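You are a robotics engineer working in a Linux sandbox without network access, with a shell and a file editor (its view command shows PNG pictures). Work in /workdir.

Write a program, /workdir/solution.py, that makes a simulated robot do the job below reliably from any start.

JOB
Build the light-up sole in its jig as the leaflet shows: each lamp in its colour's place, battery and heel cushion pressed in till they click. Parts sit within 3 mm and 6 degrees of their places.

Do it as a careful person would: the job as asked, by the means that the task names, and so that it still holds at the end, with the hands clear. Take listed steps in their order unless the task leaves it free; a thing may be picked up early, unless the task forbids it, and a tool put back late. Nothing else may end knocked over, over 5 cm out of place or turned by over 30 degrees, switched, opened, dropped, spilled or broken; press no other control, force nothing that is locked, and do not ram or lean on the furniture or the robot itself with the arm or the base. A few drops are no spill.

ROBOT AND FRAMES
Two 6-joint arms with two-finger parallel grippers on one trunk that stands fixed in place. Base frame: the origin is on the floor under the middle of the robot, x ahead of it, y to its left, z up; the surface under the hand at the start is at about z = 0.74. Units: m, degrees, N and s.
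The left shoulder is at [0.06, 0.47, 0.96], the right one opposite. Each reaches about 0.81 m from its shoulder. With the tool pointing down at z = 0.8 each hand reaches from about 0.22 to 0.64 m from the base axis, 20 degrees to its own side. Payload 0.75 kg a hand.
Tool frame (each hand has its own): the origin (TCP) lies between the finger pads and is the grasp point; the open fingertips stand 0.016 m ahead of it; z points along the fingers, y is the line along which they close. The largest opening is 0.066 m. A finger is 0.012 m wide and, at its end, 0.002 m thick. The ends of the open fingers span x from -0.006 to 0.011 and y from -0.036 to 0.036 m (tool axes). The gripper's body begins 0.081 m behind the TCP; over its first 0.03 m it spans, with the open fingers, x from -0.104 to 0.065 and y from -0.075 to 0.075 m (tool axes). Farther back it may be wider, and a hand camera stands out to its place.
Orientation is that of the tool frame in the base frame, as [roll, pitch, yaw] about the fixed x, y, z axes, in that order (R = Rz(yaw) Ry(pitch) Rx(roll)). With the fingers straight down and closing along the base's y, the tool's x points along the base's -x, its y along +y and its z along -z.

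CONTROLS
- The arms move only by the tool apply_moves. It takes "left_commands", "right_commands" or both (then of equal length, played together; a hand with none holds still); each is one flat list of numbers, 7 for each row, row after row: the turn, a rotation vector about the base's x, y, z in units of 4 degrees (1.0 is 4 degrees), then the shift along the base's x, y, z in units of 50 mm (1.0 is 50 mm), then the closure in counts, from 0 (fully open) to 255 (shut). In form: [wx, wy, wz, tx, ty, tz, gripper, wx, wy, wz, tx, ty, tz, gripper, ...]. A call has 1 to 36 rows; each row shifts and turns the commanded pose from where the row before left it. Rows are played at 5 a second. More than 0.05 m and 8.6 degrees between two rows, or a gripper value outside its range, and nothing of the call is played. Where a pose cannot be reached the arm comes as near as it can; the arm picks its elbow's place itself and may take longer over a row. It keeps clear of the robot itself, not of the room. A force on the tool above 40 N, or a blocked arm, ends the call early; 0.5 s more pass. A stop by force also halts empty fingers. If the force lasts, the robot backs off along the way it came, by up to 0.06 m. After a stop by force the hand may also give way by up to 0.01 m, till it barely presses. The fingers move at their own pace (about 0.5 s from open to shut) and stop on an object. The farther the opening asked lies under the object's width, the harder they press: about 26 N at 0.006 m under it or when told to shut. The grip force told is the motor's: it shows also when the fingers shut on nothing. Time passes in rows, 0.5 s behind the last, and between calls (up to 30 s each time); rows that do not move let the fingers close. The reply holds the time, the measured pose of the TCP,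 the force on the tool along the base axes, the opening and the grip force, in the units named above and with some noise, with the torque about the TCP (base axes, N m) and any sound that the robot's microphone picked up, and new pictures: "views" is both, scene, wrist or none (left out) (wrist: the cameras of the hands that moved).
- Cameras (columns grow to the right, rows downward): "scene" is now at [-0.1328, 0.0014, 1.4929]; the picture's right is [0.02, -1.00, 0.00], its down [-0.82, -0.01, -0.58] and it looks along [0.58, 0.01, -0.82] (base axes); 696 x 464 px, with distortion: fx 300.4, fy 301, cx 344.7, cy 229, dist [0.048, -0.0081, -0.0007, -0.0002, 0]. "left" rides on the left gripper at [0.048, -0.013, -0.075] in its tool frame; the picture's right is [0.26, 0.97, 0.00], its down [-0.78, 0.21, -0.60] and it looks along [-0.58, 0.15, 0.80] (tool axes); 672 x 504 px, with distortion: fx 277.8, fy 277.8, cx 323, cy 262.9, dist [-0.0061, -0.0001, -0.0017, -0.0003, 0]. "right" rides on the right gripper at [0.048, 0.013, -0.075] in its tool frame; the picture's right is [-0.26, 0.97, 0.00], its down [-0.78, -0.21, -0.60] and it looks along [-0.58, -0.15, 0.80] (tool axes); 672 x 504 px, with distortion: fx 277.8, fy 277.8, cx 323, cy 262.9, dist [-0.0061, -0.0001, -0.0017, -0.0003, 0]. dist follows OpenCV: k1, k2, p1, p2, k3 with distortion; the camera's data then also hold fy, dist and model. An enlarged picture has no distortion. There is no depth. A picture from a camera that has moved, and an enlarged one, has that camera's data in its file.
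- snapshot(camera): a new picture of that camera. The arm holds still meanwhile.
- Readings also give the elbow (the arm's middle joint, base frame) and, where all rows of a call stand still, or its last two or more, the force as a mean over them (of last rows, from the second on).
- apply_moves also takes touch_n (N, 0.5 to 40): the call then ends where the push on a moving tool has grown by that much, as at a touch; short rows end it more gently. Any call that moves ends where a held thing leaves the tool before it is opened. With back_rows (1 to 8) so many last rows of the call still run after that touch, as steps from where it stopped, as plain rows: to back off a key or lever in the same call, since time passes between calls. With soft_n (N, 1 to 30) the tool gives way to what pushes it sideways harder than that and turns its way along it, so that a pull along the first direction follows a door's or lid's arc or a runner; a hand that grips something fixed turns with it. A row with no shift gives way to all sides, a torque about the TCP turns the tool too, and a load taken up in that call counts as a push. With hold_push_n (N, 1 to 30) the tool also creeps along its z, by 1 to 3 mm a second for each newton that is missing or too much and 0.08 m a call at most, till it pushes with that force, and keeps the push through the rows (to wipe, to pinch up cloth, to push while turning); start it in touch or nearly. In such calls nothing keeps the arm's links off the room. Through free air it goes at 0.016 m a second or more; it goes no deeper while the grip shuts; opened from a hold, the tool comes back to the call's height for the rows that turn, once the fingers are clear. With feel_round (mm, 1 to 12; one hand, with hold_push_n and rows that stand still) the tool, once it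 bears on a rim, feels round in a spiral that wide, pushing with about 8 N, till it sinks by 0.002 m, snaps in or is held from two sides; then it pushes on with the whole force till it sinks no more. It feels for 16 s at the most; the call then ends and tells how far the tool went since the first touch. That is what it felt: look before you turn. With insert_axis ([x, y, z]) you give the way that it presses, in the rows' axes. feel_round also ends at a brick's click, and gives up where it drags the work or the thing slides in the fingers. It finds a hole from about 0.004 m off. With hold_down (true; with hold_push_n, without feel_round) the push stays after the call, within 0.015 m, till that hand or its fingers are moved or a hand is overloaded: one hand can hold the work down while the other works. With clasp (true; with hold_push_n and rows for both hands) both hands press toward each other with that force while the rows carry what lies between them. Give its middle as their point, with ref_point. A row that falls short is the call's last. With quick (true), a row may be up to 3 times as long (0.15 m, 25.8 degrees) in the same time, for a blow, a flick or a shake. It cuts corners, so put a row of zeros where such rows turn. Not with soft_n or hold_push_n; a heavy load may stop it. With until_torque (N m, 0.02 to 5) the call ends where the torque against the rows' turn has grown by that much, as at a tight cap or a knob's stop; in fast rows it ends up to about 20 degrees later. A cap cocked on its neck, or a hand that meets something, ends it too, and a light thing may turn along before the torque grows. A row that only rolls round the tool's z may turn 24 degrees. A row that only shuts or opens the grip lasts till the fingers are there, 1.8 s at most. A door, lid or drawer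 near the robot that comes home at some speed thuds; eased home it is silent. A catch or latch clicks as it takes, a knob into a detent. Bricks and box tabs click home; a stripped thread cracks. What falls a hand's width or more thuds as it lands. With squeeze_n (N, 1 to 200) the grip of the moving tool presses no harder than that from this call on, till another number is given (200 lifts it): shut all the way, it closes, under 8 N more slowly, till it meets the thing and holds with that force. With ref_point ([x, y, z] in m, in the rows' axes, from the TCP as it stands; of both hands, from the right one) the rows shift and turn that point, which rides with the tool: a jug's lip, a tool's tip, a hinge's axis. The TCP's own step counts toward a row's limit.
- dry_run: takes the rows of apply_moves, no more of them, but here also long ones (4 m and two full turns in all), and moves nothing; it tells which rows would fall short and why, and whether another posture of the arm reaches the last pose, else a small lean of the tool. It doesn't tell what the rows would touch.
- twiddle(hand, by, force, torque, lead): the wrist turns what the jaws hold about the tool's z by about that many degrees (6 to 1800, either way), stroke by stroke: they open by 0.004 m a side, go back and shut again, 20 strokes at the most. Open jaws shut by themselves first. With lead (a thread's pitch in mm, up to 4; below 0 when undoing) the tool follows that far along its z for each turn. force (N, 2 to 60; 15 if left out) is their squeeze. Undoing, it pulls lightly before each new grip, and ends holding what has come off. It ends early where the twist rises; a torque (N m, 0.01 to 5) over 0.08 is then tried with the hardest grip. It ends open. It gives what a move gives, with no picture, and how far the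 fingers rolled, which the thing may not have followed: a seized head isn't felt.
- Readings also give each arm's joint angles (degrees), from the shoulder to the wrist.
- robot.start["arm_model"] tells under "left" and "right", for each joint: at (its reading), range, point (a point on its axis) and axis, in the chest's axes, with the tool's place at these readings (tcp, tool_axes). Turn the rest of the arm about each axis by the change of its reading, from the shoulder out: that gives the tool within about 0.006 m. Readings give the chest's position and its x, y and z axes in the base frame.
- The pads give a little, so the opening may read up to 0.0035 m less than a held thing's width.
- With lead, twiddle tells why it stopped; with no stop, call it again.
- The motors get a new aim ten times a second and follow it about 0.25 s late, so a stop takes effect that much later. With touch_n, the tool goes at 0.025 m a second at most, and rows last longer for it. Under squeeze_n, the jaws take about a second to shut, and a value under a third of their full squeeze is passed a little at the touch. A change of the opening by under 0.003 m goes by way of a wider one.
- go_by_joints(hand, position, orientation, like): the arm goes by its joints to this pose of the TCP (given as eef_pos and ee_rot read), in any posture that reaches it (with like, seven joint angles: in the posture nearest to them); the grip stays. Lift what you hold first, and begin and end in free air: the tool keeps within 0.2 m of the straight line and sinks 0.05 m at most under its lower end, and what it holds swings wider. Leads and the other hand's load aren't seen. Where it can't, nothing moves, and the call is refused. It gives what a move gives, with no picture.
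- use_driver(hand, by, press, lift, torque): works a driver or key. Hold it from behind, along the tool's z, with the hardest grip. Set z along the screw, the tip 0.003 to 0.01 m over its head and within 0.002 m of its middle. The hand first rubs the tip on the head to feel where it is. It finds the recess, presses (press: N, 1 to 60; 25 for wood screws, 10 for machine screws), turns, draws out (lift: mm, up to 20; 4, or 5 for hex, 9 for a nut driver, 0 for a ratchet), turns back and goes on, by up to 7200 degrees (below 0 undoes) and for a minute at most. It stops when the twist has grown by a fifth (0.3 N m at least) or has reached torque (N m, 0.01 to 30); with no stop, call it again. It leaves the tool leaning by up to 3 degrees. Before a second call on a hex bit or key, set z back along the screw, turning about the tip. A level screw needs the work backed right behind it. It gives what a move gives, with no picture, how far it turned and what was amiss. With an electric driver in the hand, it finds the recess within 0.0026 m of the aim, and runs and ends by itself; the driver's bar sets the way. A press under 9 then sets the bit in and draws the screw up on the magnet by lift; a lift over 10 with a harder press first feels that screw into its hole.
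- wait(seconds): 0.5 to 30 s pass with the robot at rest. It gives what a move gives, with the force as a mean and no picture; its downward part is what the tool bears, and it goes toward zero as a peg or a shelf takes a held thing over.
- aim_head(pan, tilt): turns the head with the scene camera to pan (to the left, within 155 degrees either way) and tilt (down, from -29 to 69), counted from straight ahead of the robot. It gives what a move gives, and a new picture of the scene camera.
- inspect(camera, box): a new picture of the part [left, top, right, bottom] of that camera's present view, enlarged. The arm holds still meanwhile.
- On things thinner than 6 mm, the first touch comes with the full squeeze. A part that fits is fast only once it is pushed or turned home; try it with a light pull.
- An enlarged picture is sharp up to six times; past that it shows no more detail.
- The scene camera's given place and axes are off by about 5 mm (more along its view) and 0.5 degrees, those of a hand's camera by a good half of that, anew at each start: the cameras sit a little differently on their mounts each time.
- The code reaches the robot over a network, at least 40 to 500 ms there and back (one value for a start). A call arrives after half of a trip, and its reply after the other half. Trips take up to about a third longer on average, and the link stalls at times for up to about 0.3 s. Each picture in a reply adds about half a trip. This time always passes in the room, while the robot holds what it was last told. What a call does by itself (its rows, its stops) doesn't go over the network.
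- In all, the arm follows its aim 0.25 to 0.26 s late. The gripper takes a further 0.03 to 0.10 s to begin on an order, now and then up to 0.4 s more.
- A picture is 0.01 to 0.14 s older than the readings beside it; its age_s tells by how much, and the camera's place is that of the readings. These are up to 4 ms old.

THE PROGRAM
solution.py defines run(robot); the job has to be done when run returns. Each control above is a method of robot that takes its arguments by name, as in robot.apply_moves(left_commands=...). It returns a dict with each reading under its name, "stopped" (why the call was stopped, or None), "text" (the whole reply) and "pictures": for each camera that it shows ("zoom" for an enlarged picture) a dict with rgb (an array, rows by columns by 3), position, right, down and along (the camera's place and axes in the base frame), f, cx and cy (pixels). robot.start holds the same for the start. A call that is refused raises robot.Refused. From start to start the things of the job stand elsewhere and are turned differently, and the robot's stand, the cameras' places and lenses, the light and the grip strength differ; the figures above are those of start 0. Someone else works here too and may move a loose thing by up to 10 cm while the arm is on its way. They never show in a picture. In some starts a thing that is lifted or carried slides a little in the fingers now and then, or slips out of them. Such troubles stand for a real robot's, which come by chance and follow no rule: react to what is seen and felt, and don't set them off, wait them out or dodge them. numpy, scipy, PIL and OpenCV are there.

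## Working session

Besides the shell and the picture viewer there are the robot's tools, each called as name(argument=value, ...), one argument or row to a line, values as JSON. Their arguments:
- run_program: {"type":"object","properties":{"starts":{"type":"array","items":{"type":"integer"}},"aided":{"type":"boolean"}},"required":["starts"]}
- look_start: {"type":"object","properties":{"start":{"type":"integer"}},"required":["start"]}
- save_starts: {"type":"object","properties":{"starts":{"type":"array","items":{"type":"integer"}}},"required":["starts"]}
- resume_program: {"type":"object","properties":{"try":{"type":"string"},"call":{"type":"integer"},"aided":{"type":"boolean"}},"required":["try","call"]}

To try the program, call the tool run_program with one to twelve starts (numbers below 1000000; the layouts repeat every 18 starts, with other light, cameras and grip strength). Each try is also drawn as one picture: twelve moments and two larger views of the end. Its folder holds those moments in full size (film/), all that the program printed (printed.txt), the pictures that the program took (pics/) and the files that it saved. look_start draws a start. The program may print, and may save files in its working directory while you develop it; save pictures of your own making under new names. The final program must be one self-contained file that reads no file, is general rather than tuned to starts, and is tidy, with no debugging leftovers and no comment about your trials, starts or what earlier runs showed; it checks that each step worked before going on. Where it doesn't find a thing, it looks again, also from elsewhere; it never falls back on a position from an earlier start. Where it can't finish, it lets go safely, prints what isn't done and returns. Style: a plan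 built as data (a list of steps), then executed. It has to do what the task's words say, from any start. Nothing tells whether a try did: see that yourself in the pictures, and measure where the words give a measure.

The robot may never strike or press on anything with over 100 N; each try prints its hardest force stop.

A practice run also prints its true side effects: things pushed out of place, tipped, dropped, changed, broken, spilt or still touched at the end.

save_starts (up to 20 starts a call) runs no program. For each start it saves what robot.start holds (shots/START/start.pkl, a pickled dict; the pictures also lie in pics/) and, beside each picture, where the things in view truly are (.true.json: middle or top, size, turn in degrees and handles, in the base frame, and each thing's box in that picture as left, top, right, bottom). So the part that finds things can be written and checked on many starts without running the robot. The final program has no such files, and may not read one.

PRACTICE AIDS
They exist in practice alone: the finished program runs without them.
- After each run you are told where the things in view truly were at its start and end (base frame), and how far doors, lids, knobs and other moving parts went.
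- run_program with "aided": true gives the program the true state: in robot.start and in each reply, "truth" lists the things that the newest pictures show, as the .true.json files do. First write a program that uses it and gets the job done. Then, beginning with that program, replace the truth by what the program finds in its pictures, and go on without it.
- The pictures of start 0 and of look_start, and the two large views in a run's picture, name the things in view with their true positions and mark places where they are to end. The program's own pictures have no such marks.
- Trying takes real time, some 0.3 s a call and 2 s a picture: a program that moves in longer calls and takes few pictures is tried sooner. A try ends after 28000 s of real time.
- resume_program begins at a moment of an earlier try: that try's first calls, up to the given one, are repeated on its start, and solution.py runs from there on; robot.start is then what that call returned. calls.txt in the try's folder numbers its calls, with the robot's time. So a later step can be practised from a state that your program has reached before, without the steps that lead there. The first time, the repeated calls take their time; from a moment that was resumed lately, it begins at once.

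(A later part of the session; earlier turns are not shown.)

```bash
cd /workdir; cat src/10_geometry.py src/20_things.py src/30_arm.py
```

```text
"""Builds the light-up sole in its jig.

The scene camera finds the jig and the loose parts. Each arm first learns its own joint errors by
looking at the outsole. Every step of PLAN then picks a part, measures it in the fingers against the
outsole, sets it in and checks by camera that it sits. Lengths are in mm, angles in degrees, and a
pose is a 4 x 4 matrix.
"""
import contextlib
import copy
import itertools
import math
from collections import Counter, namedtuple
from dataclasses import dataclass
from functools import partial

import cv2
import numpy as np
from numpy.linalg import inv, norm
from scipy.interpolate import CubicSpline
from scipy.ndimage import gaussian_filter1d
from scipy.optimize import least_squares
from scipy.spatial.transform import Rotation


class Setback(Exception):
    """An attempt went wrong; looking again and trying anew may mend it."""


# ---------------------------------------------------------------------------------------- geometry

def turn(axis, degrees):
    i, j = {'x': (1, 2), 'y': (2, 0), 'z': (0, 1)}[axis]
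    pose = np.eye(4)
    pose[i, i] = pose[j, j] = math.cos(math.radians(degrees))
    pose[j, i] = math.sin(math.radians(degrees))
    pose[i, j] = -pose[j, i]
    return pose


def shift(x=0.0, y=0.0, z=0.0):
    pose = np.eye(4)
    pose[:3, 3] = x, y, z
    return pose


def nudge(change):
    """The pose made of a shift (first three numbers) and a rotation vector (last three)."""
    pose = shift(*change[:3])
    pose[:3, :3] = cv2.Rodrigues(np.radians(np.asarray(change[3:], float)))[0]
    return pose


def gap(start, end):
    """The shift and the rotation vector that lead from one pose to another, in the outer axes."""
    twist = Rotation.from_matrix(end[:3, :3] @ start[:3, :3].T).as_rotvec(degrees=True)
    return np.r_[end[:3, 3] - start[:3, 3], twist]


def put(pose, points):
    return np.asarray(points, float) @ pose[:3, :3].T + pose[:3, 3]


def yaw_of(pose):
    return math.degrees(math.atan2(pose[1, 0], pose[0, 0]))


def lean_of(pose):
    return math.degrees(math.acos(np.clip(pose[2, 2], -1, 1)))


def level(pose, z):
    """The pose set upright at the given height."""
    return shift(pose[0, 3], pose[1, 3], z) @ turn('z', yaw_of(pose))


def wrap(degrees, period=360):
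    return (degrees + period / 2) % period - period / 2


def crossing(first, second):
    """The point of the second line that is nearest to the first; each is given by two points."""
    ways = np.column_stack([first[1] - first[0], second[0] - second[1]])
    return second[0] - ways[:, 1] * np.linalg.lstsq(ways, second[0] - first[0], rcond=None)[0][1]


def at_height(outline, z):
    return np.c_[outline, np.full(len(outline), float(z))]


def circle(diameter, corners=32):
    angles = np.linspace(0, 2 * np.pi, corners, endpoint=False)
    return diameter / 2 * np.c_[np.cos(angles), np.sin(angles)]


def oblong(length, width, radius):
    """A rectangle whose corners are rounded off in three facets, anticlockwise."""
    angles = np.radians([90 * corner + 30 * facet for corner in range(4) for facet in range(4)])
    sides = np.repeat([(1, 1), (-1, 1), (-1, -1), (1, -1)], 4, axis=0)
    return sides * (length / 2 - radius, width / 2 - radius) + radius * np.c_[np.cos(angles), np.sin(angles)]


def smooth(knots, count=128):
    curve = CubicSpline(np.arange(len(knots) + 1), knots + knots[:1], bc_type='periodic')
    return curve(np.linspace(0, len(knots), count, endpoint=False))


def inset(outline, by):
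    ahead = np.roll(outline, -1, axis=0) - np.roll(outline, 1, axis=0)
    return outline + by * ahead[:, ::-1] * (-1, 1) / norm(ahead, axis=1, keepdims=True)


def block(xs, ys, zs):
    return np.array(list(itertools.product(xs, ys, zs)), float)


def trace(corners, spacing, closed=True):
    """Evenly spaced points along a line of corners, and the line's direction at each."""
    corners = np.vstack([corners, corners[:1]]) if closed else np.asarray(corners, float)
    legs = np.diff(corners, axis=0)
    lengths = np.maximum(norm(legs, axis=1), 1e-9)
    ends = np.cumsum(lengths)
    way = np.arange(spacing / 2, ends[-1], spacing)
    leg = np.searchsorted(ends, way)
    directions = legs[leg] / lengths[leg, None]
    return corners[leg + 1] - directions * (ends[leg] - way)[:, None], directions


def join(edges):
    return tuple(np.vstack(column) for column in zip(*edges))


# ------------------------------------------------------------------------- the things, and the plan

TABLE_Z = 740.0
SOLE_Z = 762.0  # the outsole's top face, which also carries the sole's axes: x to the toe, z up

OUTSOLE = smooth([
    (106.5, 0), (106.8, 8.8), (103.8, 17.9), (96.5, 26.9), (83.9, 35.2), (65.1, 41.4), (40.6, 43.0),
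    (15.9, 39.5), (-3.7, 35.3), (-20.3, 33.6), (-38.4, 33.7), (-60.1, 34.0), (-82.3, 31.6), (-96.7, 25.0),
    (-103.3, 16.6), (-106.3, 8.2), (-107.0, 0), (-106.1, -8.2), (-102.9, -16.5), (-96.1, -24.8),
    (-81.7, -31.4), (-60.3, -34.1), (-39.7, -35.0), (-21.8, -36.7), (-3.7, -39.4), (17.3, -42.3),
    (40.5, -42.8), (61.6, -39.2), (78.5, -33.0), (90.9, -25.4), (99.1, -17.1), (104.0, -8.6)])
HEEL_HOLE = (-71.06, 0.42)
HEEL_RECESS = circle(30.8) + HEEL_HOLE  # in the midsole's top
JIG_PINS = [(-110, -18.5), (-110, 20), (-9.5, -44.5), (-9.5, 42), (101.5, -24), (102, 31)]
ROUND = 10  # a round part is planned for in turns of this size

# Where the jaws may take a part: the place, the way the fingers lean, the width, how far down the
# fingers reach, and how much less fit this grip is for setting the part in.
Grip = namedtuple('Grip', 'x y heading width depth risk', defaults=[0])


class Kind:
    """A sort of part: an upright prism with a bevelled top edge, its origin in the middle of its foot.

    repeat is a turn after which it looks the same.
    """

    def __init__(self, name, tint, outline, height, bevel, repeat, grips):
        self.name, self.tint, self.outline, self.height = name, tint, outline, height
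        self.repeat, self.grips = repeat, grips
        self.top = at_height(inset(outline, bevel), height)
        self.corners = np.vstack([at_height(outline, 0), at_height(outline, height - bevel), self.top])
        self.radius = norm(outline, axis=1).max()

    def alike(self, pose):
        return [pose @ turn('z', yaw) for yaw in range(0, 360, self.repeat)]

    def above(self, height):
        """The corners of what shows of the part when it is sunk in up to this height."""
        return np.maximum(self.corners, (-math.inf, -math.inf, height))


def box_kind(name, tint, length, width, height, radius, bevel, depth, more_grips=()):
    grips = [Grip(0, 0, heading, across, reach, risk) for heading, across in ((0, width), (90, length))
             for reach, risk in ((depth, across > 52), (min(depth - 1, 5.5), 4))]
    for skew in (-18, 0, 18):  # makeshifts, by the near end, for fetching it from afar
        grips += [Grip(radius + 4 - length / 2, 0, skew, width + abs(skew) / 7, 5.5, math.inf),
                  Grip(0, min(radius + 4 - width / 2, 0), 90 + skew, length + abs(skew) / 7, 5.5, math.inf)]
    return Kind(name, tint, oblong(length, width, radius), height, bevel, 180, [*grips, *more_grips])


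def round_kind(name, tint, diameter, height, bevel, depths):
    grips = [Grip(0, 0, 0, diameter, depth, 3 * rank) for rank, depth in enumerate(depths)]
    return Kind(name, tint, circle(diameter), height, bevel, ROUND, grips)


MODULE = box_kind('flasher module', 'green', 42, 34, 10, radius=5, bevel=0.6, depth=5.5)
STIFFENER = box_kind('stiffener', 'grey', 58, 15, 14, radius=3, bevel=0.6, depth=8, more_grips=[
    Grip(-18, 0, 0, 15, 8, 3)])
PAD = box_kind('forefoot pad', 'yellow', 48, 30, 14, radius=12, bevel=1, depth=8, more_grips=[
    Grip(0, 0, 75, 48, 8, 1), Grip(0, 0, 105, 48, 8, 1), Grip(0, 0, 45, 44.4, 8, 6), Grip(0, 0, 135, 44.4, 8, 6)])
BATTERY = box_kind('battery', 'grey', 24, 16, 11, radius=2, bevel=0.6, depth=6)
CUSHION = round_kind('heel cushion', 'red', 30.2, 10, bevel=2, depths=(6, 5))
LAMPS = RED, GREEN, BLUE = [round_kind(f'{tint} lamp', tint, 14, 15, bevel=2.5, depths=(9.5, 7, 5.5))
                            for tint in ('red', 'green', 'blue')]
MIDSOLE = Kind('midsole', 'grey', inset(OUTSOLE, 4.9), 17, 0, 360, [
    Grip(x, 0, heading + skew, 58.5, 12, risk) for heading in (0, 180)
    for x, skew, risk in ((-48, 0, 0), (-58, 0, 0.2), (-68, 0, 1), (-70, -9, 3), (-70, 9, 3))])

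Part = namedtuple('Part', 'kind pose')


@dataclass(frozen=True, eq=False)
class Step:
    kind: Kind
    seat: tuple  # where the part's foot belongs, in the sole's axes
    rim: float = 0  # the height at which it begins to go in
    mouth: np.ndarray = None  # the outline of its pocket in the outsole
    base: Kind = None  # the part that it clicks into

    @property
    def depth(self):
        return self.rim - self.seat[2]

    @property
    def carrier(self):
        """The step that sets in this one's base."""
        return next(step for step in PLAN if step.kind is self.base)

    @property
    def catches(self):
        """How many parts have clicked in once this step is done."""
        return sum(step.base is not None for step in PLAN[:PLAN.index(self) + 1])


LAMP_MOUTH = circle(14.5)
PLAN = [
    Step(MODULE, (*HEEL_HOLE, -6), mouth=oblong(42.7, 34.7, 5.4)),
    Step(STIFFENER, (-11.16, -0.55, -6), mouth=oblong(58.7, 15.8, 3.4)),
    Step(PAD, (57.78, 1.46, -6), mouth=oblong(48.8, 30.8, 12.4)),
    Step(BATTERY, (*HEEL_HOLE, -1.8), rim=4, base=MODULE),
    Step(BLUE, (-32.13, 22.61, -6), mouth=LAMP_MOUTH),
    Step(RED, (11.83, 27.38, -6), mouth=LAMP_MOUTH),
    Step(GREEN, (55.81, 31.67, -6), mouth=LAMP_MOUTH),
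    Step(RED, (-32.16, -24.61, -6), mouth=LAMP_MOUTH),
    Step(GREEN, (11.81, -30.68, -6), mouth=LAMP_MOUTH),
    Step(BLUE, (55.78, -29.41, -6), mouth=LAMP_MOUTH),
    Step(MIDSOLE, (-0.5, 0, 0), rim=9),
    Step(CUSHION, (-71.56, 0.42, 12.5), rim=17, base=MIDSOLE),
]
KINDS = list(dict.fromkeys(step.kind for step in PLAN))


# ---------------------------------------------------------------------------------------- the arms

UPPER_ARM, FOREARM, HAND, ELBOW_SET = 305.95, 299.86, 199.76, 11.236
JOINT_LOW = np.array([-173, -98, 16, -171, 10, -174])
JOINT_HIGH = np.array([173, 69.5, 168, 171, 122, 174])
FULL_OPENING = 66.0
TIP = np.array([3.5, 0, 16])  # the middle of the fingertips, in the tool's axes
TIP_HALF = 4.8
CARRY_Z = 792.0
STIFFNESS = np.radians([170, 120, 220, 16, 70, 15]) * 1000  # N mm a degree
# How far the joints come to rest from their aims: after turning down, after turning up, in a slow descent.
LAG = np.array([[0.19, 2.7, 0.65, 0.1, 0.2, 0.1], [-0.08, 0.4, 0.15, -0.1, -0.05, -0.1]])
REST = np.array([0.05, 0.5, 0.38, 0, 0.07, 0])
ERROR_SPREAD = np.repeat([4, 8, 3, 0.3], [6, 3, 3, 3])


def reserve(joints):
    """How far the joints stay from the ends of their ranges."""
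    return np.minimum(joints - JOINT_LOW, JOINT_HIGH - joints).min()


def tool_pointing(heading, tilt):
    """The tool with level jaws, its fingers leaning towards the heading and its camera on top."""
    return turn('z', heading) @ turn('y', -tilt) @ turn('x', 180)


def finger_section(opening, side, back):
    """The corners of a finger at some way back from its tip."""
    xs = TIP[0] - TIP_HALF - 0.36 * back, TIP[0] + TIP_HALF + 0.28 * back
    ys = side * (opening / 2 + 0.1 * back), side * (opening / 2 + 2.2 + 0.44 * back)
    return block(xs, ys, [TIP[2] - back])


def finger_edges(opening):
    """The outline of the fingertips, as the hand's camera sees it."""
    lines = np.array([[(11.8, 11, -2), (8.6, 3.7, 14.5)],
                      [(7.3, 0, 16), (-0.2, 0, 16)],
                      [(-1.8, 0.15, 14.5), (-8.4, 2, -4)]])
    return join(trace(((line + (0, opening / 2, 0)) * (1, side, 1))[::side], 1.0, closed=False)
                for side in (-1, 1) for line in lines)


def finger_bodies(opening):
    """Convex bodies that hold all that the hand's camera sees of the fingers."""
    bodies = []
    for side in (-1, 1):
        bodies.append(np.vstack([finger_section(opening, side, back) for back in (0, 55)]))
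        bodies.append(block((-26, 24), side * (opening / 2 + np.array([6, 60])), (-36, -56)))
    return bodies


GRIPPER_BODY = np.vstack([
    block(np.linspace(-28, 28, 5), np.linspace(-75, 75, 16), [-78]),
    block((40, 64), (-25, 0, 25), (-70, -100)),
    block((-50, -65, -80, -95), (-25, 0, 25), [-90]),
    block([-106], (-25, 0, 25), (-108, -140))])


def gripper_points(opening):
    backs = (0, 2, 4, 7, 10, 14, 18, 24, 32, 42, 54, 68)
    rings = [finger_section(opening, side, back) for side in (-1, 1) for back in backs]
    return np.vstack(rings + [(ring[:2] + ring[2:]) / 2 for ring in rings] + [GRIPPER_BODY])


class Link:
    """The robot, with its newest readings."""

    def __init__(self, robot):
        self.robot, self.readings = robot, robot.start
        self.catches = 0  # how many have been heard to take, and not to let go again

    def call(self, control, **arguments):
        try:
            reply = getattr(self.robot, control)(**arguments)
        except self.robot.Refused as refusal:
            raise Setback(f'{control} was refused: {refusal}') from refusal
        if 'left_eef_pos' in reply:
            self.readings = reply
        heard = str(reply.get('heard'))
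        self.catches += heard.count('snap') + heard.count('click') - heard.count('pop')
        return reply


class Arm:
    """One arm: its kinematics, corrected by what its camera has seen, and moves that allow for friction."""

    def __init__(self, link, side):
        self.link, self.side = link, side
        self.sign = -1 if side == 'left' else 1
        self.shoulder = np.array([60, -470 * self.sign, 960.0])
        self.errors = np.zeros(15)  # of the six joints, of the shoulder's place, of the camera's mount
        self.sightings = []  # (joint readings, the camera's true pose)
        start = link.readings
        self.mount = inv(self.read_pose()) @ camera_pose(start['pictures'][side])
        view, edges = View(start['pictures'][side], self.mount), finger_edges(self.opening)
        fit = fit_edges(view, 1 - np.clip(view.rgb[..., 2] / 160, 0, 1), lambda pose: edges, np.eye(4),
                        (3, 3, 3, 0.1, 0.1, 0.1), 8)
        self.tip_seen = put(inv(self.mount) @ fit.pose, TIP) if fit.share > 0.75 else None
        self.read = None, None  # the newest readings, and the joint angles worked out from them
        self.aim = self.joints.copy()
        self.closure = 0.0
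        self.parked = False

    # ---- readings

    def reading(self, name):
        return np.array(self.link.readings[f'{self.side}_{name}'], float)

    @property
    def opening(self):
        return 1000 * float(self.reading('opening'))

    def read_pose(self):
        pose = shift(*1000 * self.reading('eef_pos'))
        pose[:3, :3] = Rotation.from_euler('xyz', self.reading('ee_rot'), degrees=True).as_matrix()
        return pose

    @property
    def joints(self):
        """The joint angles, made finer with the help of the tool's pose."""
        if self.read[0] is not self.link.readings:
            joints = np.delete(self.reading('joint angles'), 2)
            weights = np.repeat([1 / 0.1, 1 / 0.04], 3)
            system = np.vstack([self.jacobian(joints) * weights[:, None], np.eye(6) / 0.03])
            misfit = np.r_[gap(self.chain(joints), self.read_pose()) * weights, np.zeros(6)]
            self.read = self.link.readings, joints + np.linalg.lstsq(system, misfit, rcond=None)[0]
        return self.read[1]

    # ---- kinematics

    def chain(self, joints):
        waist, shoulder, elbow, roll, pitch, spin = joints
        return (shift(*self.shoulder) @ turn('z', self.sign * waist) @ turn('y', shoulder + ELBOW_SET)
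                @ shift(z=UPPER_ARM) @ turn('y', elbow - ELBOW_SET) @ shift(z=FOREARM)
                @ turn('z', self.sign * roll) @ turn('y', pitch) @ shift(z=HAND) @ turn('z', self.sign * spin))

    def jacobian(self, joints):
        here = self.chain(joints)
        return np.array([gap(here, self.chain(joints + step)) for step in np.eye(6) / 100]).T * 100

    def tool(self, joints=None, errors=None):
        """Where the tool truly is at these joint readings."""
        errors = self.errors if errors is None else errors
        return shift(*errors[6:9]) @ self.chain((self.joints if joints is None else joints) + errors[:6])

    def camera(self, joints=None, errors=None):
        errors = self.errors if errors is None else errors
        return self.tool(joints, errors) @ self.mount @ nudge(errors[9:])

    def solve(self, pose):
        """The joint readings at which the tool truly has this pose, whatever the joints' ranges."""
        x, y, z = pose[:3, 3] - HAND * pose[:3, 2] - self.shoulder - self.errors[6:9]
        reach = min(max(math.hypot(x, y, z), 50), UPPER_ARM + FOREARM - 0.01)
        bend = math.degrees(math.acos((reach ** 2 - UPPER_ARM ** 2 - FOREARM ** 2) / (2 * UPPER_ARM * FOREARM)))
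        rise = math.acos((reach ** 2 + UPPER_ARM ** 2 - FOREARM ** 2) / (2 * UPPER_ARM * reach))
        upper, waist = math.degrees(math.atan2(math.hypot(x, y), z) - rise), math.degrees(math.atan2(y, x))
        wrist = (turn('z', waist) @ turn('y', upper + bend)).T @ pose
        roll, spin = np.degrees([math.atan2(wrist[1, 2], wrist[0, 2]), math.atan2(wrist[2, 1], -wrist[2, 0])])
        return wrap(np.array([self.sign * waist, upper - ELBOW_SET, bend + ELBOW_SET,
                              self.sign * roll, lean_of(wrist), self.sign * spin]) - self.errors[:6])

    def nearest(self, pose, near):
        """The joint readings, within half a turn of those given, that lean the least from a pose."""
        joints = near + wrap(self.solve(pose) - near)
        if reserve(joints) >= 0:
            return joints
        return least_squares(lambda trial: gap(self.tool(trial), pose) * np.repeat([5, 1], 3),
                             np.clip(joints, JOINT_LOW, JOINT_HIGH), bounds=(JOINT_LOW, JOINT_HIGH), max_nfev=15).x

    def above(self, pose, height):
        return self.nearest(shift(z=height) @ pose, self.solve(pose))

    def calibrate(self):
        """Fits the arm's errors to all sightings of the outsole."""
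        def misfit(errors):
            rows = [gap(self.camera(joints, errors), seen) / np.repeat([0.4, 0.15], 3)
                    for joints, seen in self.sightings]
            if self.tip_seen is not None:
                rows.append((put(self.mount @ nudge(errors[9:]), self.tip_seen) - TIP) / 0.2)
            return np.concatenate(rows + [errors / ERROR_SPREAD])

        self.errors = least_squares(misfit, self.errors, loss='soft_l1', f_scale=2).x
        note('errors', len(self.sightings), self.errors, np.abs(misfit(self.errors)[:6 * len(self.sightings)]).max())

    # ---- moves

    def send(self, aims):
        """Plays joint aims as rows, split up where they lie too far apart."""
        rows, start, self.parked = [], self.aim, False
        for aim in aims:
            change = gap(self.chain(start), self.chain(aim))
            pieces = int(max(norm(change[:3]) / 46, norm(change[3:]) / 8)) + 1
            rows += [start + (aim - start) * (k + 1) / pieces for k in range(pieces)]
            start = aim
        for first in range(0, len(rows), 36):
            batch, commands = [self.aim] + rows[first:first + 36], []
            for before, aim in zip(batch, batch[1:]):
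                change = gap(self.chain(before), self.chain(aim))
                commands += [*change[3:] / 4, *change[:3] / 50, self.closure]
            reply = self.link.call('apply_moves', **{f'{self.side}_commands': list(map(float, commands))})
            self.aim = batch[-1]
            if reply['stopped']:
                self.aim = self.joints.copy()
                raise Setback(f'the {self.side} arm was {reply["stopped"]}')

    def follow(self, path):
        """Takes the joints along a path, leading each by its lag, and leaves them free of strain."""
        here, lag, aims = self.joints, LAG.mean(axis=0), []
        ways = np.zeros(6, int)
        for joints in path:
            moving = np.abs(joints - here) > 0.004
            ways = np.where(moving, np.sign(joints - here), ways).astype(int)
            lag = np.where(ways == 0, lag, LAG[(ways > 0).astype(int), range(6)])
            aims.append(joints - lag)
            here = joints
        self.send(aims + [aims[-1]] * 2 + [here - LAG.mean(axis=0)])

    def glide(self, pose, pace=20.0):
        """Moves the tool in a straight line, by at most pace a row."""
        start, goal = self.tool(), self.nearest(pose, self.joints)
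        change = gap(start, self.tool(goal))
        rows = int(max(norm(change[:3]) / pace, norm(change[3:]) / 6)) + 1
        path = []
        for share in np.arange(1, rows) / rows:
            between = self.joints + share * (goal - self.joints)
            astray = start[:3, 3] + share * change[:3] - self.tool(between)[:3, 3]
            between[:3] += np.linalg.solve(self.jacobian(between + self.errors[:6])[:3, :3], astray)
            path.append(between)
        self.follow(path + [goal])

    def steer(self, poses, pushes=0.0):
        """A slow descent through these poses, the fingertips pressing down with so many newtons."""
        aims, waist = [], self.joints[0]
        for pose, push in zip(poses, np.broadcast_to(pushes, len(poses))):
            joints = self.nearest(pose, self.joints)
            if norm(gap(self.tool(joints), pose)) > 4.5:
                raise Setback(f'the {self.side} arm cannot reach that far')
            heights = [put(self.tool(joints + step), TIP)[2] for step in np.degrees(np.eye(7, 6)) / 1e4]
            levers = 1e4 * (heights[6] - np.array(heights[:6]))
            aims.append(joints - REST + push * levers / STIFFNESS)
            aims[-1][0] += np.clip(3 * (joints[0] - waist), -0.12, 0.12)
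        self.send(aims)

    def swing(self, start, goal, points):
        """A path by the joints, raised wherever one of the tool's points would dip too low."""
        steps = int((np.abs(goal - start) / (3.5, 3.5, 3.5, 6, 6, 7.5)).max()) + 1
        floor = min(CARRY_Z, *(put(self.tool(joints), points)[:, 2].min() for joints in (start, goal)))
        path = []
        for share in np.arange(1, steps) / steps:
            joints = start + share * (goal - start)
            for _ in range(3):
                lowest = min(put(self.tool(joints), points), key=lambda point: point[2])
                joints[1] -= math.degrees(max(floor - lowest[2], 0) / norm((lowest - self.shoulder)[:2]))
            path.append(joints)
        return path + [goal]

    def travel(self, goal, terrain, load=np.zeros((0, 3))):
        """Goes to these joint angles over the things on the table; load is what the jaws hold."""
        points = np.vstack([gripper_points(self.opening), load])
        drawn_in = [np.array([joints[0], 5, 100, 0, 65, joints[5]]) for joints in (self.joints, goal)]
        for stops in ([self.joints, goal], [self.joints, *drawn_in, goal]):
            path = [joints for leg in zip(stops, stops[1:]) for joints in self.swing(*leg, points)]
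            if all(terrain.clearance(put(self.tool(joints), points), 'roomy') > 0 for joints in path[1:-2]):
                break
        self.follow(path)

    def set_jaws(self, opening):
        self.closure = float(np.clip(255 * (1 - opening / FULL_OPENING), 0, 255))
        self.send([self.aim] * 3)

    def park(self, terrain):
        """Goes out of the way, and there tells the robot its aim outright: that drifts from row to row."""
        self.travel(np.array([-25, -30, 120, 0, 85, np.clip(self.joints[5], -120, 120)]), terrain)
        aim = self.joints - LAG.mean(axis=0)
        pose = self.chain(aim)
        self.link.call('go_by_joints', hand=self.side, position=list(pose[:3, 3] / 1000),
                       orientation=list(Rotation.from_matrix(pose[:3, :3]).as_euler('xyz', degrees=True)),
                       like=list(np.insert(aim, 2, 0)))
        self.aim, self.parked = aim, True

    # ---- the hand's camera

    def look(self, at=None):
        """A picture from the hand, enlarged on the given points if there are any."""
        picture = self.link.robot.start['pictures'][self.side]
        if at is None:
            picture = self.link.call('snapshot', camera=self.side)['pictures'][self.side]
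        else:
            box = View(picture, self.camera()).box_round(at)
            picture = self.link.call('inspect', camera=self.side, box=box)['pictures']['zoom']
        return View(picture, self.camera()).without(put(self.tool(), body) for body in finger_bodies(self.opening))


class Descent:
    """Lowers something that rides with the tool towards a pose, and learns from each step how to aim."""

    MOST_TRIM = np.array([10, 10, 4, 0, 0, 4])

    def __init__(self, arm, rider, goal):
        self.arm, self.rider, self.goal = arm, rider, goal
        self.trim = np.zeros(6)
        lever = goal[:3, 3] - arm.shoulder
        self.arc = -lever[:2] * lever[2] / (lever[:2] @ lever[:2])  # how the shoulder's give carries it sideways

    def miss(self):
        return gap(self.goal, self.arm.tool() @ self.rider)

    def tool_at(self, offset):
        pose = turn('z', self.trim[5]) @ self.goal
        pose[:3, 3] = self.goal[:3, 3] + self.trim[:3] + offset
        return pose @ inv(self.rider)

    def rise(self, height):
        self.arm.glide(self.tool_at((0, 0, height)))

    def sink(self, height, pace=2.0):
        """Goes down through free air to this height over the goal."""
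        start = self.miss()[2]
        heights = np.linspace(start, height, int(abs(start - height) / pace) + 2)[1:]
        self.arm.steer([self.tool_at((0, 0, z)) for z in heights])
        miss = self.miss()
        astray = np.r_[miss[:2] - self.arc * (miss[2] - height), (miss[2] - height) / 2, 0, 0, miss[5]]
        self.trim = np.clip(self.trim - 0.5 * astray, -self.MOST_TRIM, self.MOST_TRIM)
        note('    sink', height, miss, self.arm.joints - self.arm.aim)
        return miss

    def bear(self, offsets, pushes):
        """Goes through these offsets from the goal while pressing down lightly."""
        self.arm.steer([self.tool_at(offset) for offset in offsets], pushes)
        note('    bear', np.max(pushes), self.miss(), self.arm.reading('force'))
        return self.miss()

    def centre(self, goal):
        """Slides what is in its opening, and has play there, to right under this goal."""
        self.goal = goal
        for _ in range(6):
            miss = self.miss()
            if norm(miss[:2]) < 0.4:
                break
            self.trim[[0, 1, 5]] -= 0.7 * miss[[0, 1, 5]]
            self.bear([(0, 0, -1)] * 2, 1.5)
        note('CENTRED', _, self.miss())
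```

```bash
cd /workdir; cat src/70_job.py
```

```text
# ----------------------------------------------------------------------------------------- the job

ATTEMPTS = 14  # for each step
TROUBLES = Setback, ArithmeticError, ValueError, cv2.error  # the last three: from a picture that defeats a fit
SEATED = 1.8, 2.6, 3  # how far above its seat a part may seem to be: once set in, once pressed, and later on
MOST_DRAG = 1.8  # a seat that has been dragged farther aside is slid back


class Job:
    def __init__(self, robot):
        self.link = Link(robot)
        self.arms = [Arm(self.link, side) for side in ('left', 'right')]
        self.grasps = {kind: grasps_of(kind, kind.grips, self.arms) for kind in KINDS}
        self.bench = None
        self.attempts, self.presses = Counter(), Counter()

    def prepare(self):
        """Clears the view, finds the things, calibrates the arms and brings awkward parts nearer."""
        self.withdraw()
        self.bench = Bench(self.link)
        self.bench.survey()
        for arm in self.arms * 3:
            if len(arm.sightings) < SIGHTINGS - 1:
                self.attempt(self.calibrate, arm)
        if min(len(arm.sightings) for arm in self.arms) < SIGHTINGS - 2:
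            raise Setback('the hands do not see the outsole well enough')
        for _ in range(4):
            self.bench.survey()
            if not self.attempt(self.gather):
                break

    def calibrate(self, arm):
        """Lets an arm learn its errors by looking at the outsole from several sides."""
        sole, postures = self.bench.sole, plan_sightings(arm, self.bench)
        if len(postures) < 2:
            postures += plan_sightings(arm, self.bench, distances=(410, 490))
        for joints in postures:
            arm.travel(joints, self.bench.terrain())
            doubt = 60 if len(arm.sightings) < 2 else 30
            view = arm.look(put(sole, at_height(inset(OUTSOLE, -0.6 * doubt), 0)))
            guess = match_sole(view, sole, np.array([doubt, doubt]), range(-9, 10, 3), (0.88, 0.94, 1, 1.06, 1.12))
            fit = fit_sole(view, guess, (15, 15, 15, 6, 6, 6), 7)
            fit = fit_sole(view, fit.pose, (15, 15, 15, 6, 6, 6), 2)
            note('sighting', arm.side, arm.joints, fit.share, fit.count, gap(sole, fit.pose))
            if fit.share > 0.7 and fit.count > 300:
                arm.sightings.append((arm.joints, sole @ inv(fit.pose) @ view.pose))
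                arm.calibrate()

    # ---- taking and putting down

    def measure_loose(self, arm, kind, pose):
        """The pose of a loose part that is thought to lie here, from the hand's camera."""
        room = kind.radius + 28
        view = arm.look(put(pose, at_height(circle(2 * room, 8), 8)))
        flat = pose[2, 3] == TABLE_Z
        if kind is MIDSOLE:
            fit = fit_part(view, kind, pose, (8, 8, 1, 0.3, 0.3, 8) if flat else (10, 10, 10, 5, 5, 8), 6)
            fit = fit_part(view, kind, fit.pose, (3, 3, 1, 1, 1, 3), 3)
            note('loose', kind.name, fit.share, fit.count, gap(pose, fit.pose))
            if fit.share < 0.6:
                raise Setback('the midsole is no longer where it was')
            return level(fit.pose, TABLE_Z) if flat and lean_of(fit.pose) < 1.2 else fit.pose
        if not flat:
            fit = fit_part(view, kind, pose, (6, 6, 1, 1, 1, 10), 6)
            centres = [put(seen, (0, 0, kind.height / 2)) for seen in (pose, fit.pose)]
            centre = crossing((self.bench.eye[:3, 3], centres[0]), (view.pose[:3, 3], centres[1]))
            note('stray', kind.name, fit.share, fit.count, gap(pose, fit.pose), centre - centres[0])
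            return shift(*centre - centres[1]) @ fit.pose if fit.share > 0.25 else pose
        chart = Chart(pose[:2, 3] - room - 15, pose[:2, 3] + room + 15, TABLE_Z + 8, step=0.5)
        near = [part.pose for _, part in find_parts(view, chart, self.bench.jig, [self.bench.outsole])
                if part.kind is kind]
        if not near:
            raise Setback(f'the {kind.name} is no longer where it was')
        found = min(near, key=lambda other: norm(other[:2, 3] - pose[:2, 3]))
        twist = 0 if kind.repeat == ROUND else wrap(yaw_of(found) - yaw_of(pose), kind.repeat)
        guess = shift(*found[:3, 3]) @ turn('z', yaw_of(pose) + twist)
        fit = fit_part(view, kind, guess, (8, 8, 1, 0.3, 0.3, 8), 3)
        note('loose', kind.name, fit.share, fit.count, gap(guess, fit.pose), gap(pose, fit.pose)[[0, 1, 5]])
        if fit.share < 0.4:
            raise Setback(f'the {kind.name} does not look as it should')
        camera_under = arm.tool()[2, 0] < -0.2  # it then sees too flat to better the scene camera
        return pose if camera_under and norm(gap(pose, fit.pose)[[0, 1, 5]]) < 12 else level(fit.pose, TABLE_Z)

    def measure_held(self, grasp, kind, held, view):
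        """The pose of the held part in the tool's axes, or None if it is not about where it was."""
        grip, tool = grasp.grip, grasp.arm.tool()
        pivot = shift(grip.x, grip.y, kind.height - grip.depth + 3) @ turn('z', grip.heading)
        spread = (2.5, 0.5 if kind is MIDSOLE else 0.15, 0.2, 0.3, 0.4, 3)
        fit = fit_part(view, kind, tool @ held, spread, 3 if kind is MIDSOLE else 2.2, pivot=pivot)
        note('held', fit.share, fit.count, gap(np.eye(4), inv(tool @ held @ pivot) @ fit.pose @ pivot))
        return inv(tool) @ fit.pose if fit.share > (0.75 if kind is MIDSOLE else 0.3) else None

    def check_held(self, grasp, kind, held, view):
        """The pose of the held part in the tool's axes, which has to be as it was."""
        seen = self.measure_held(grasp, kind, held, view)
        if seen is None or norm(put(seen, kind.top) - put(held, kind.top), axis=1).max() > 2 + kind.radius / 70:
            raise Setback(f'the {kind.name} has slid in the fingers')
        return seen

    def pick(self, part, carry):
        """Takes a part up. Returns its pose in the tool's axes."""
        kind, (_, _, arm, hold, grip, opening) = part.kind, carry.grasp
        arm.closure = 255 * (1 - opening / FULL_OPENING)
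        terrain = self.bench.terrain(without=[part])
        between_fingers = shift(y=arm.mount[1, 3] / 2)  # the camera looks from one side
        arm.travel(arm.above(carry.start @ hold @ between_fingers, HOVER), terrain)
        pose = self.measure_loose(arm, kind, carry.start)
        if norm(gap(carry.start, pose)[[0, 1, 5]]) > 10 and not stances(arm, hold, [pose], terrain, opening):
            raise Setback(f'the {kind.name} has been moved')
        descent, play = Descent(arm, inv(hold), pose), (opening - grip.width) / 2
        for _ in range(5):
            descent.rise(grip.depth + 9)
            if not any(norm(descent.sink(grip.depth + over)[:2]) < max(play / 3, 1.5) for over in (5, 4, 3.5, 3)):
                continue
            for height in (3, 1, 0, -0.5, -1):
                miss = descent.sink(height)
                if miss[2] < 0.9:
                    break
            if -1.6 < miss[2] < 0.9 and norm(miss[:2]) < 2.2:
                break
        else:
            raise Setback(f'the fingers do not get round the {kind.name}')
        arm.set_jaws(0)
        note('grip', kind.name, grip.width, arm.opening, arm.reading('grasp_force'))
        if not -6 < arm.opening - grip.width < 4:
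            arm.set_jaws(opening)
            raise Setback(f'the jaws missed the {kind.name}')
        held = inv(arm.tool()) @ pose
        held[1, 3] = inv(hold)[1, 3]
        view = arm.look(put(pose, at_height(circle(2 * kind.radius + 50, 8), 8)))
        seen = self.measure_held(carry.grasp, kind, held, view)
        return held if seen is None else seen

    def bring(self, grasp, kind, held, pose, terrain):
        """Lifts the held part and takes it to a place above this pose."""
        arm = grasp.arm
        load = put(held, kind.corners)
        arm.glide(shift(z=max(CARRY_Z + 2 - put(arm.tool(), load)[:, 2].min(), 12)) @ arm.tool())
        height = max(CARRY_Z + 1 - put(pose, kind.corners)[:, 2].min(), 14)
        arm.travel(arm.above(pose @ grasp.hold, height), terrain, load)
        if arm.opening < grasp.grip.width - 6:
            raise Setback(f'the {kind.name} has slipped out of the fingers')

    def touch_down(self, arm, held, pose):
        """Lowers the held part till it rests on the table. Returns the descent."""
        descent = Descent(arm, held, pose)
        descent.rise(12)
        descent.sink(4)
        descent.bear([(0, 0, z) for z in (2, 0, -1, -1)], (0, 0, 0.5, 1.5))
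        return descent

    def lay_down(self, grasp, kind, held, pose, terrain):
        self.bring(grasp, kind, held, pose, terrain)
        self.touch_down(grasp.arm, held, pose)
        grasp.arm.set_jaws(grasp.opening)

    # ---- setting in

    def sight(self, grasp, step, held):
        """Measures the held part and, in the same picture, what it is to go into.

        Returns the part's pose in the tool's axes, and the pose of the sole.
        """
        bench, arm, kind = self.bench, grasp.arm, step.kind
        view = arm.look(put(bench.seat(step), at_height(circle(max(130, 2.4 * kind.radius), 8), 8)))
        _keep(view, 'hover', held=held, tool=arm.tool(), kind=kind.name, sole=bench.sole, done=len(bench.done), grip=tuple(grasp.grip))
        seen = self.check_held(grasp, kind, held, view)
        view = view.without([put(arm.tool() @ seen, kind.corners)])
        if step.base:
            base = step.carrier
            fit = fit_part(view, base.kind, bench.seat(base), (3, 3, 0.7, 0.3, 0.3, 2), 2.5, base.depth)
            sole = fit.pose @ inv(shift(*base.seat))
        else:
            fit = fit_sole(view, bench.sole, (3, 3, 1, 0.4, 0.4, 1), 3, bench.done)
            sole = fit.pose
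        note('base', fit.share, fit.count, gap(bench.seat(step), sole @ shift(*step.seat)))
        return seen, sole if fit.share > 0.6 else bench.sole

    def has_clicked(self, step):
        return step.base is not None and self.link.catches >= step.catches

    def set_in(self, step, carry, held):
        """Finds the opening with the held part, and lets go of it there."""
        arm, kind = carry.grasp.arm, step.kind
        mouth = level(inv(self.bench.sole) @ carry.end, step.rim)
        planned = step.rim - (carry.end[2, 3] - SOLE_Z)
        depth = min(planned + 1, set_depth(step, put(inv(held), TIP - (TIP_HALF, 0, 0))[2]))
        entered = min(0.55 * depth, 3)
        aside = {MIDSOLE: -75, CUSHION: -42}.get(kind, 0)  # these two would hide what they go into
        clear = 22 if kind is MIDSOLE else 11  # its ends dip far if it turns in the fingers
        for _ in range(2):
            arm.glide(shift(x=aside, z=clear) @ self.bench.sole @ mouth @ inv(held))
            held, sole = self.sight(carry.grasp, step, held)
            descent = Descent(arm, held, sole @ mouth)
            if aside:
                descent.rise(clear - 1)
            if kind is MIDSOLE:
                descent.sink(10)
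            for height in (6, 4, 3):
                descent.sink(height)
            for _ in range(5):
                miss = descent.sink(2.5)
                if norm(miss[:2]) < 1.2 or miss[2] < 0.5:
                    break
            miss = descent.bear([(0, 0, z) for z in (1.5, 0.5, -0.5, -1, -1, -1)], (0, 0, 0, 0.5, 1, 1.5))
            for radius in (0.8, 1, 1.2, 1.5, 1.8, 2.2):
                before = miss[2]
                if before < 0.7 - depth or self.has_clicked(step):
                    break
                descent.trim[[0, 1, 5]] -= 0.5 * miss[[0, 1, 5]]
                miss = descent.bear(list(at_height(circle(2 * radius, 6), -1)) + [(0, 0, -1)], 1.5)
                if before - 0.3 < miss[2] < (2 - depth if radius < 1.5 else -entered):
                    break
            note('SET', kind.name, depth, miss)
            if miss[2] < -entered or self.has_clicked(step):
                if kind is MIDSOLE:  # it has play on the lamps, and the outsole in the jig
                    descent.centre(sole @ inv(self.bench.sole) @ self.bench.home @ mouth)
                elif step.base is MIDSOLE:
                    descent.centre(shift(*-self.bench.drag_of(step)) @ descent.goal)
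                    arm.follow([arm.joints])  # a finger that bore on the midsole would shove it while opening
                    note('EASED', descent.miss())
                arm.set_jaws(carry.grasp.grip.width + 5)
                return
            arm.glide(shift(z=clear) @ arm.tool(), pace=5)
        raise Setback(f'the {kind.name} does not go in')

    def fetch(self, step):
        """Takes a part of the step's kind to its seat, or to a place from which that can be done."""
        bench, kind = self.bench, step.kind
        bench.add_stray(step)
        if not any(part.kind is kind for part in bench.loose):
            self.search(kind)
        parts = [part for part in bench.loose if part.kind is kind]
        if not parts:
            raise Setback(f'no {kind.name} is to be seen')
        plans = [(plan_carry(bench, self.grasps[kind], part, partial(seat_stances, bench, step)), part)
                 for part in parts]
        plans = [(carry, part) for carry, part in plans if carry]
        if plans:
            carry, part = min(plans, key=lambda plan: (plan[1].pose[2, 3] == TABLE_Z, plan[0].cost))
            self.move(part, carry, partial(self.set_in, step))
        elif kind is MIDSOLE:
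            self.shove(parts[0])
        else:
            self.rake(parts[0])

    def gather(self):
        """Brings a part nearer that the built sole would shut in. Returns whether there was one."""
        bench = self.bench
        for part in bench.loose:
            last = max(index for index, step in enumerate(PLAN) if step.kind is part.kind)
            if last and not can_take(self.grasps[part.kind], part, bench.terrain(without=[part], after=PLAN[:last])):
                at_seat = partial(seat_stances, bench, PLAN[last])
                carry = plan_carry(bench, self.grasps[part.kind], part, at_seat, direct=False)
                note('gather', part.kind.name, part.pose[:3, 3], carry and carry.cost)
                if carry:
                    self.move(part, carry)
                    return True
        return False

    def move(self, part, carry, at_goal=None):
        """Takes a part to a free spot, or over its goal, where at_goal(carry, held) goes on with it."""
        kind, grasp, terrain = part.kind, carry.grasp, self.bench.terrain(without=[part])
        note('PLAN', kind.name, grasp.arm.side, carry.to_goal, carry.cost, grasp.grip.width, 'tilt', 180 - lean_of(grasp.hold), grasp.grip.depth, grasp.opening, part.pose[:3, 3], grasp.arm.solve(carry.start @ grasp.hold), grasp.arm.solve(carry.end @ grasp.hold))
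        held = None
        try:
            held = self.pick(part, carry)
            if carry.to_goal:
                self.bring(grasp, kind, held, carry.end, terrain)
                at_goal(carry, held)
            else:
                self.lay_down(grasp, kind, held, carry.end, terrain)
        except Setback as setback:
            self.distrust(kind, grasp)
            if held is None or grasp.arm.opening < grasp.grip.width - 6 or 'left the tool' in str(setback):
                raise
            print(f'Putting the {kind.name} back: {setback}.')
            self.lay_down(grasp, kind, held, carry.start, terrain)

    def distrust(self, kind, failed):
        """Makes a grasp that has failed, and those like it, less likely to be chosen again."""
        def doubt(grasp):
            likeness = 0.5 * (grasp.grip == failed.grip) + np.allclose(grasp.hold, failed.hold)
            return likeness if grasp.arm is failed.arm else 0

        grasps = [grasp._replace(cost=grasp.cost + doubt(grasp)) for grasp in self.grasps[kind]]
        self.grasps[kind] = sorted(grasps, key=lambda grasp: grasp.cost)

    def reach_down(self, touch):
        """Lowers the shut fingertips to a point. Returns the descent."""
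        _, arm, tool, point = touch
        arm.closure = 255
        arm.travel(arm.above(tool, 32), self.bench.terrain())
        descent = Descent(arm, inv(tool) @ shift(*point), shift(*point))
        descent.rise(16)
        for height in (11, 9, 7):
            descent.sink(height)
        descent.bear([(0, 0, z) for z in (5, 3.5, 2, 1, 0)], 0)
        return descent

    def shove(self, part):
        """Pushes the midsole, which the jaws cannot get round where it lies, over the table."""
        shove = plan_shove(self.bench, self.arms, self.grasps[MIDSOLE], part)
        if not shove:
            raise Setback('the midsole lies where no hand can take it or push it')
        note('SHOVE', shove.touch.arm.side, shove.cost, shove.touch.cost, 180 - lean_of(shove.touch.tool), part.pose[:2, 3], yaw_of(part.pose), put(inv(part.pose), shove.touch.point), shove.way)
        descent = self.reach_down(shove.touch)
        descent.arm.glide(descent.tool_at(shove.way), pace=8)

    def rake(self, part):
        """Draws a part that no hand can reach nearer, with the midsole for a rake."""
        bench, grasps = self.bench, self.grasps[MIDSOLE]
        for midsole in (other for other in bench.loose if other.kind is MIDSOLE):
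            strokes = plan_strokes(bench, self.arms, part, midsole)
            carry = plan_carry(bench, grasps, midsole, partial(stroke_stances, strokes))
            note('RAKE', part.kind.name, part.pose[:2, 3], len(strokes), carry and (carry.end[:2, 3], yaw_of(carry.end), lean_of(carry.end)))
            if carry:
                return self.move(midsole, carry, partial(self.sweep, midsole, strokes))
            if strokes and not can_take(grasps, midsole, bench.terrain(without=[midsole])):
                return self.shove(midsole)
        raise Setback(f'the {part.kind.name} lies where no hand can take it')

    def sweep(self, midsole, strokes, carry, held):
        """Makes the stroke over which the midsole has been brought, and puts that back."""
        arm, way = carry.grasp.arm, next(stroke.way for stroke in strokes if stroke.pose is carry.end)
        held = self.check_held(carry.grasp, MIDSOLE, held, arm.look(put(arm.tool() @ held, MIDSOLE.top)))
        descent = self.touch_down(arm, held, carry.end)
        for share in (1, 1 - RUN_UP / norm(way)):
            arm.glide(descent.tool_at(share * way), pace=5)
            note('    raked', way, descent.miss())
        self.lay_down(carry.grasp, MIDSOLE, held, carry.start, self.bench.terrain(without=[midsole]))

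    def press(self, step, rise, drag):
        """Presses a part home with the shut fingertips, harder and harder, and takes back the drag."""
        kind = step.kind
        towards_high_side = 0.4 * rise.where if kind.radius > 25 and rise.high - rise.low > 1.5 else (0, 0)
        point = put(self.bench.seat(step), (*towards_high_side, kind.height))
        touch = plan_touch(self.arms, point, self.bench.terrain())
        if not touch:
            raise Setback(f'no hand can reach to press the {kind.name}')
        note('PRESS', kind.name, touch.arm.side, rise, 180 - lean_of(touch.tool))
        descent = self.reach_down(touch)
        for push in (1, 2.5, 4, 6, 8, 10) if step.base else (1, 2, 3):
            if self.has_clicked(step):
                break
            descent.bear([(0, 0, 0)] * 2 if step.base else at_height(circle(3, 6), 0), push)
        if norm(drag) > MOST_DRAG:
            descent.centre(shift(*descent.miss()[:2] - drag) @ descent.goal)
        descent.rise(32)

    def search(self, kind):
        """Looks for a part with the hands' cameras, from high over the table."""
        for arm in self.arms:
            for waist in (60, 35, 10):
                arm.travel(np.array([waist, 10, 85, 0, 65, 0]), self.bench.terrain())
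                self.bench.take_note(entry for entry in self.bench.parts_in(arm.look()) if entry[1].kind is kind)
            arm.park(self.bench.terrain())
            if any(part.kind is kind for part in self.bench.loose):
                return

    def withdraw(self):
        """Lets go, and takes both hands out of the way."""
        for arm in self.arms * 3:
            if not arm.parked:
                with contextlib.suppress(Setback):
                    if arm.closure == 255 and arm.opening > 3:
                        arm.set_jaws(arm.opening + 8)
                    if arm.tool()[2, 3] < 900:
                        arm.glide(shift(z=max(15, 815 - arm.tool()[2, 3])) @ arm.tool())
                    arm.park(self.bench.terrain() if self.bench else Terrain([]))

    # ---- the plan

    def complete(self, step):
        """Works until the camera shows this step, and all before it, as done."""
        while step not in self.bench.done:
            self.advance()

    def sits(self, step, rise, stage):
        return rise.high < SEATED[0 if step.kind is MIDSOLE else stage]  # its size lets it be measured well

    def review(self):
        """Looks anew, and opens again every done step whose part is seen to have come out."""
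        bench = self.bench
        bench.survey()
        uncovered = any(part.kind is MIDSOLE for part in bench.loose)
        for step in [step for step in bench.done if uncovered or step.kind is MIDSOLE]:
            if not self.sits(step, bench.rise_of(step, sure=0.25), 2) or step.base and not self.has_clicked(step):
                bench.done.remove(step)

    def advance(self):
        """Checks the first open step, and does the next thing that it needs."""
        self.review()
        bench = self.bench
        step = bench.to_do()[0]
        rise, drag, presses = bench.rise_of(step), bench.drag_of(step), self.presses[step]
        _keep(bench.close_up, 'check', sole=bench.sole, done=len(bench.done))
        fast = not step.base or self.has_clicked(step) and norm(drag) <= MOST_DRAG
        if self.sits(step, rise, min(presses, 1)) and (fast or presses >= 2):
            bench.accept(step)
            self.link.catches = step.catches if step.base else min(self.link.catches, step.catches)
            note('DONE', step.kind.name)
            return
        self.attempts[step] += 1
        if self.attempts[step] > ATTEMPTS:
            raise Setback(f'the {step.kind.name} is not in its place after {ATTEMPTS} attempts')
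        if rise.low < step.depth - 0.8 and presses < 2:
            self.presses[step] += 1
            self.attempt(self.press, step, rise, drag)
        else:
            self.presses[step] = 0
            self.attempt(self.fetch, step)

    def attempt(self, action, *arguments):
        """Does an action and then withdraws the hands. Returns its result, or True after a setback."""
        try:
            return action(*arguments)
        except TROUBLES as trouble:
            note('SETBACK', trouble)
            print(f'Looking again: {trouble}.')
            return True
        finally:
            self.withdraw()


def run(robot):
    job = Job(robot)
    try:
        job.prepare()
        for step in PLAN:
            job.complete(step)
        print('The sole is built.')
    except TROUBLES as trouble:
        job.withdraw()
        left = job.bench.to_do() if job.bench else PLAN
        print(f'Giving up: {trouble}. Not done: {", ".join(step.kind.name for step in left)}.')
```

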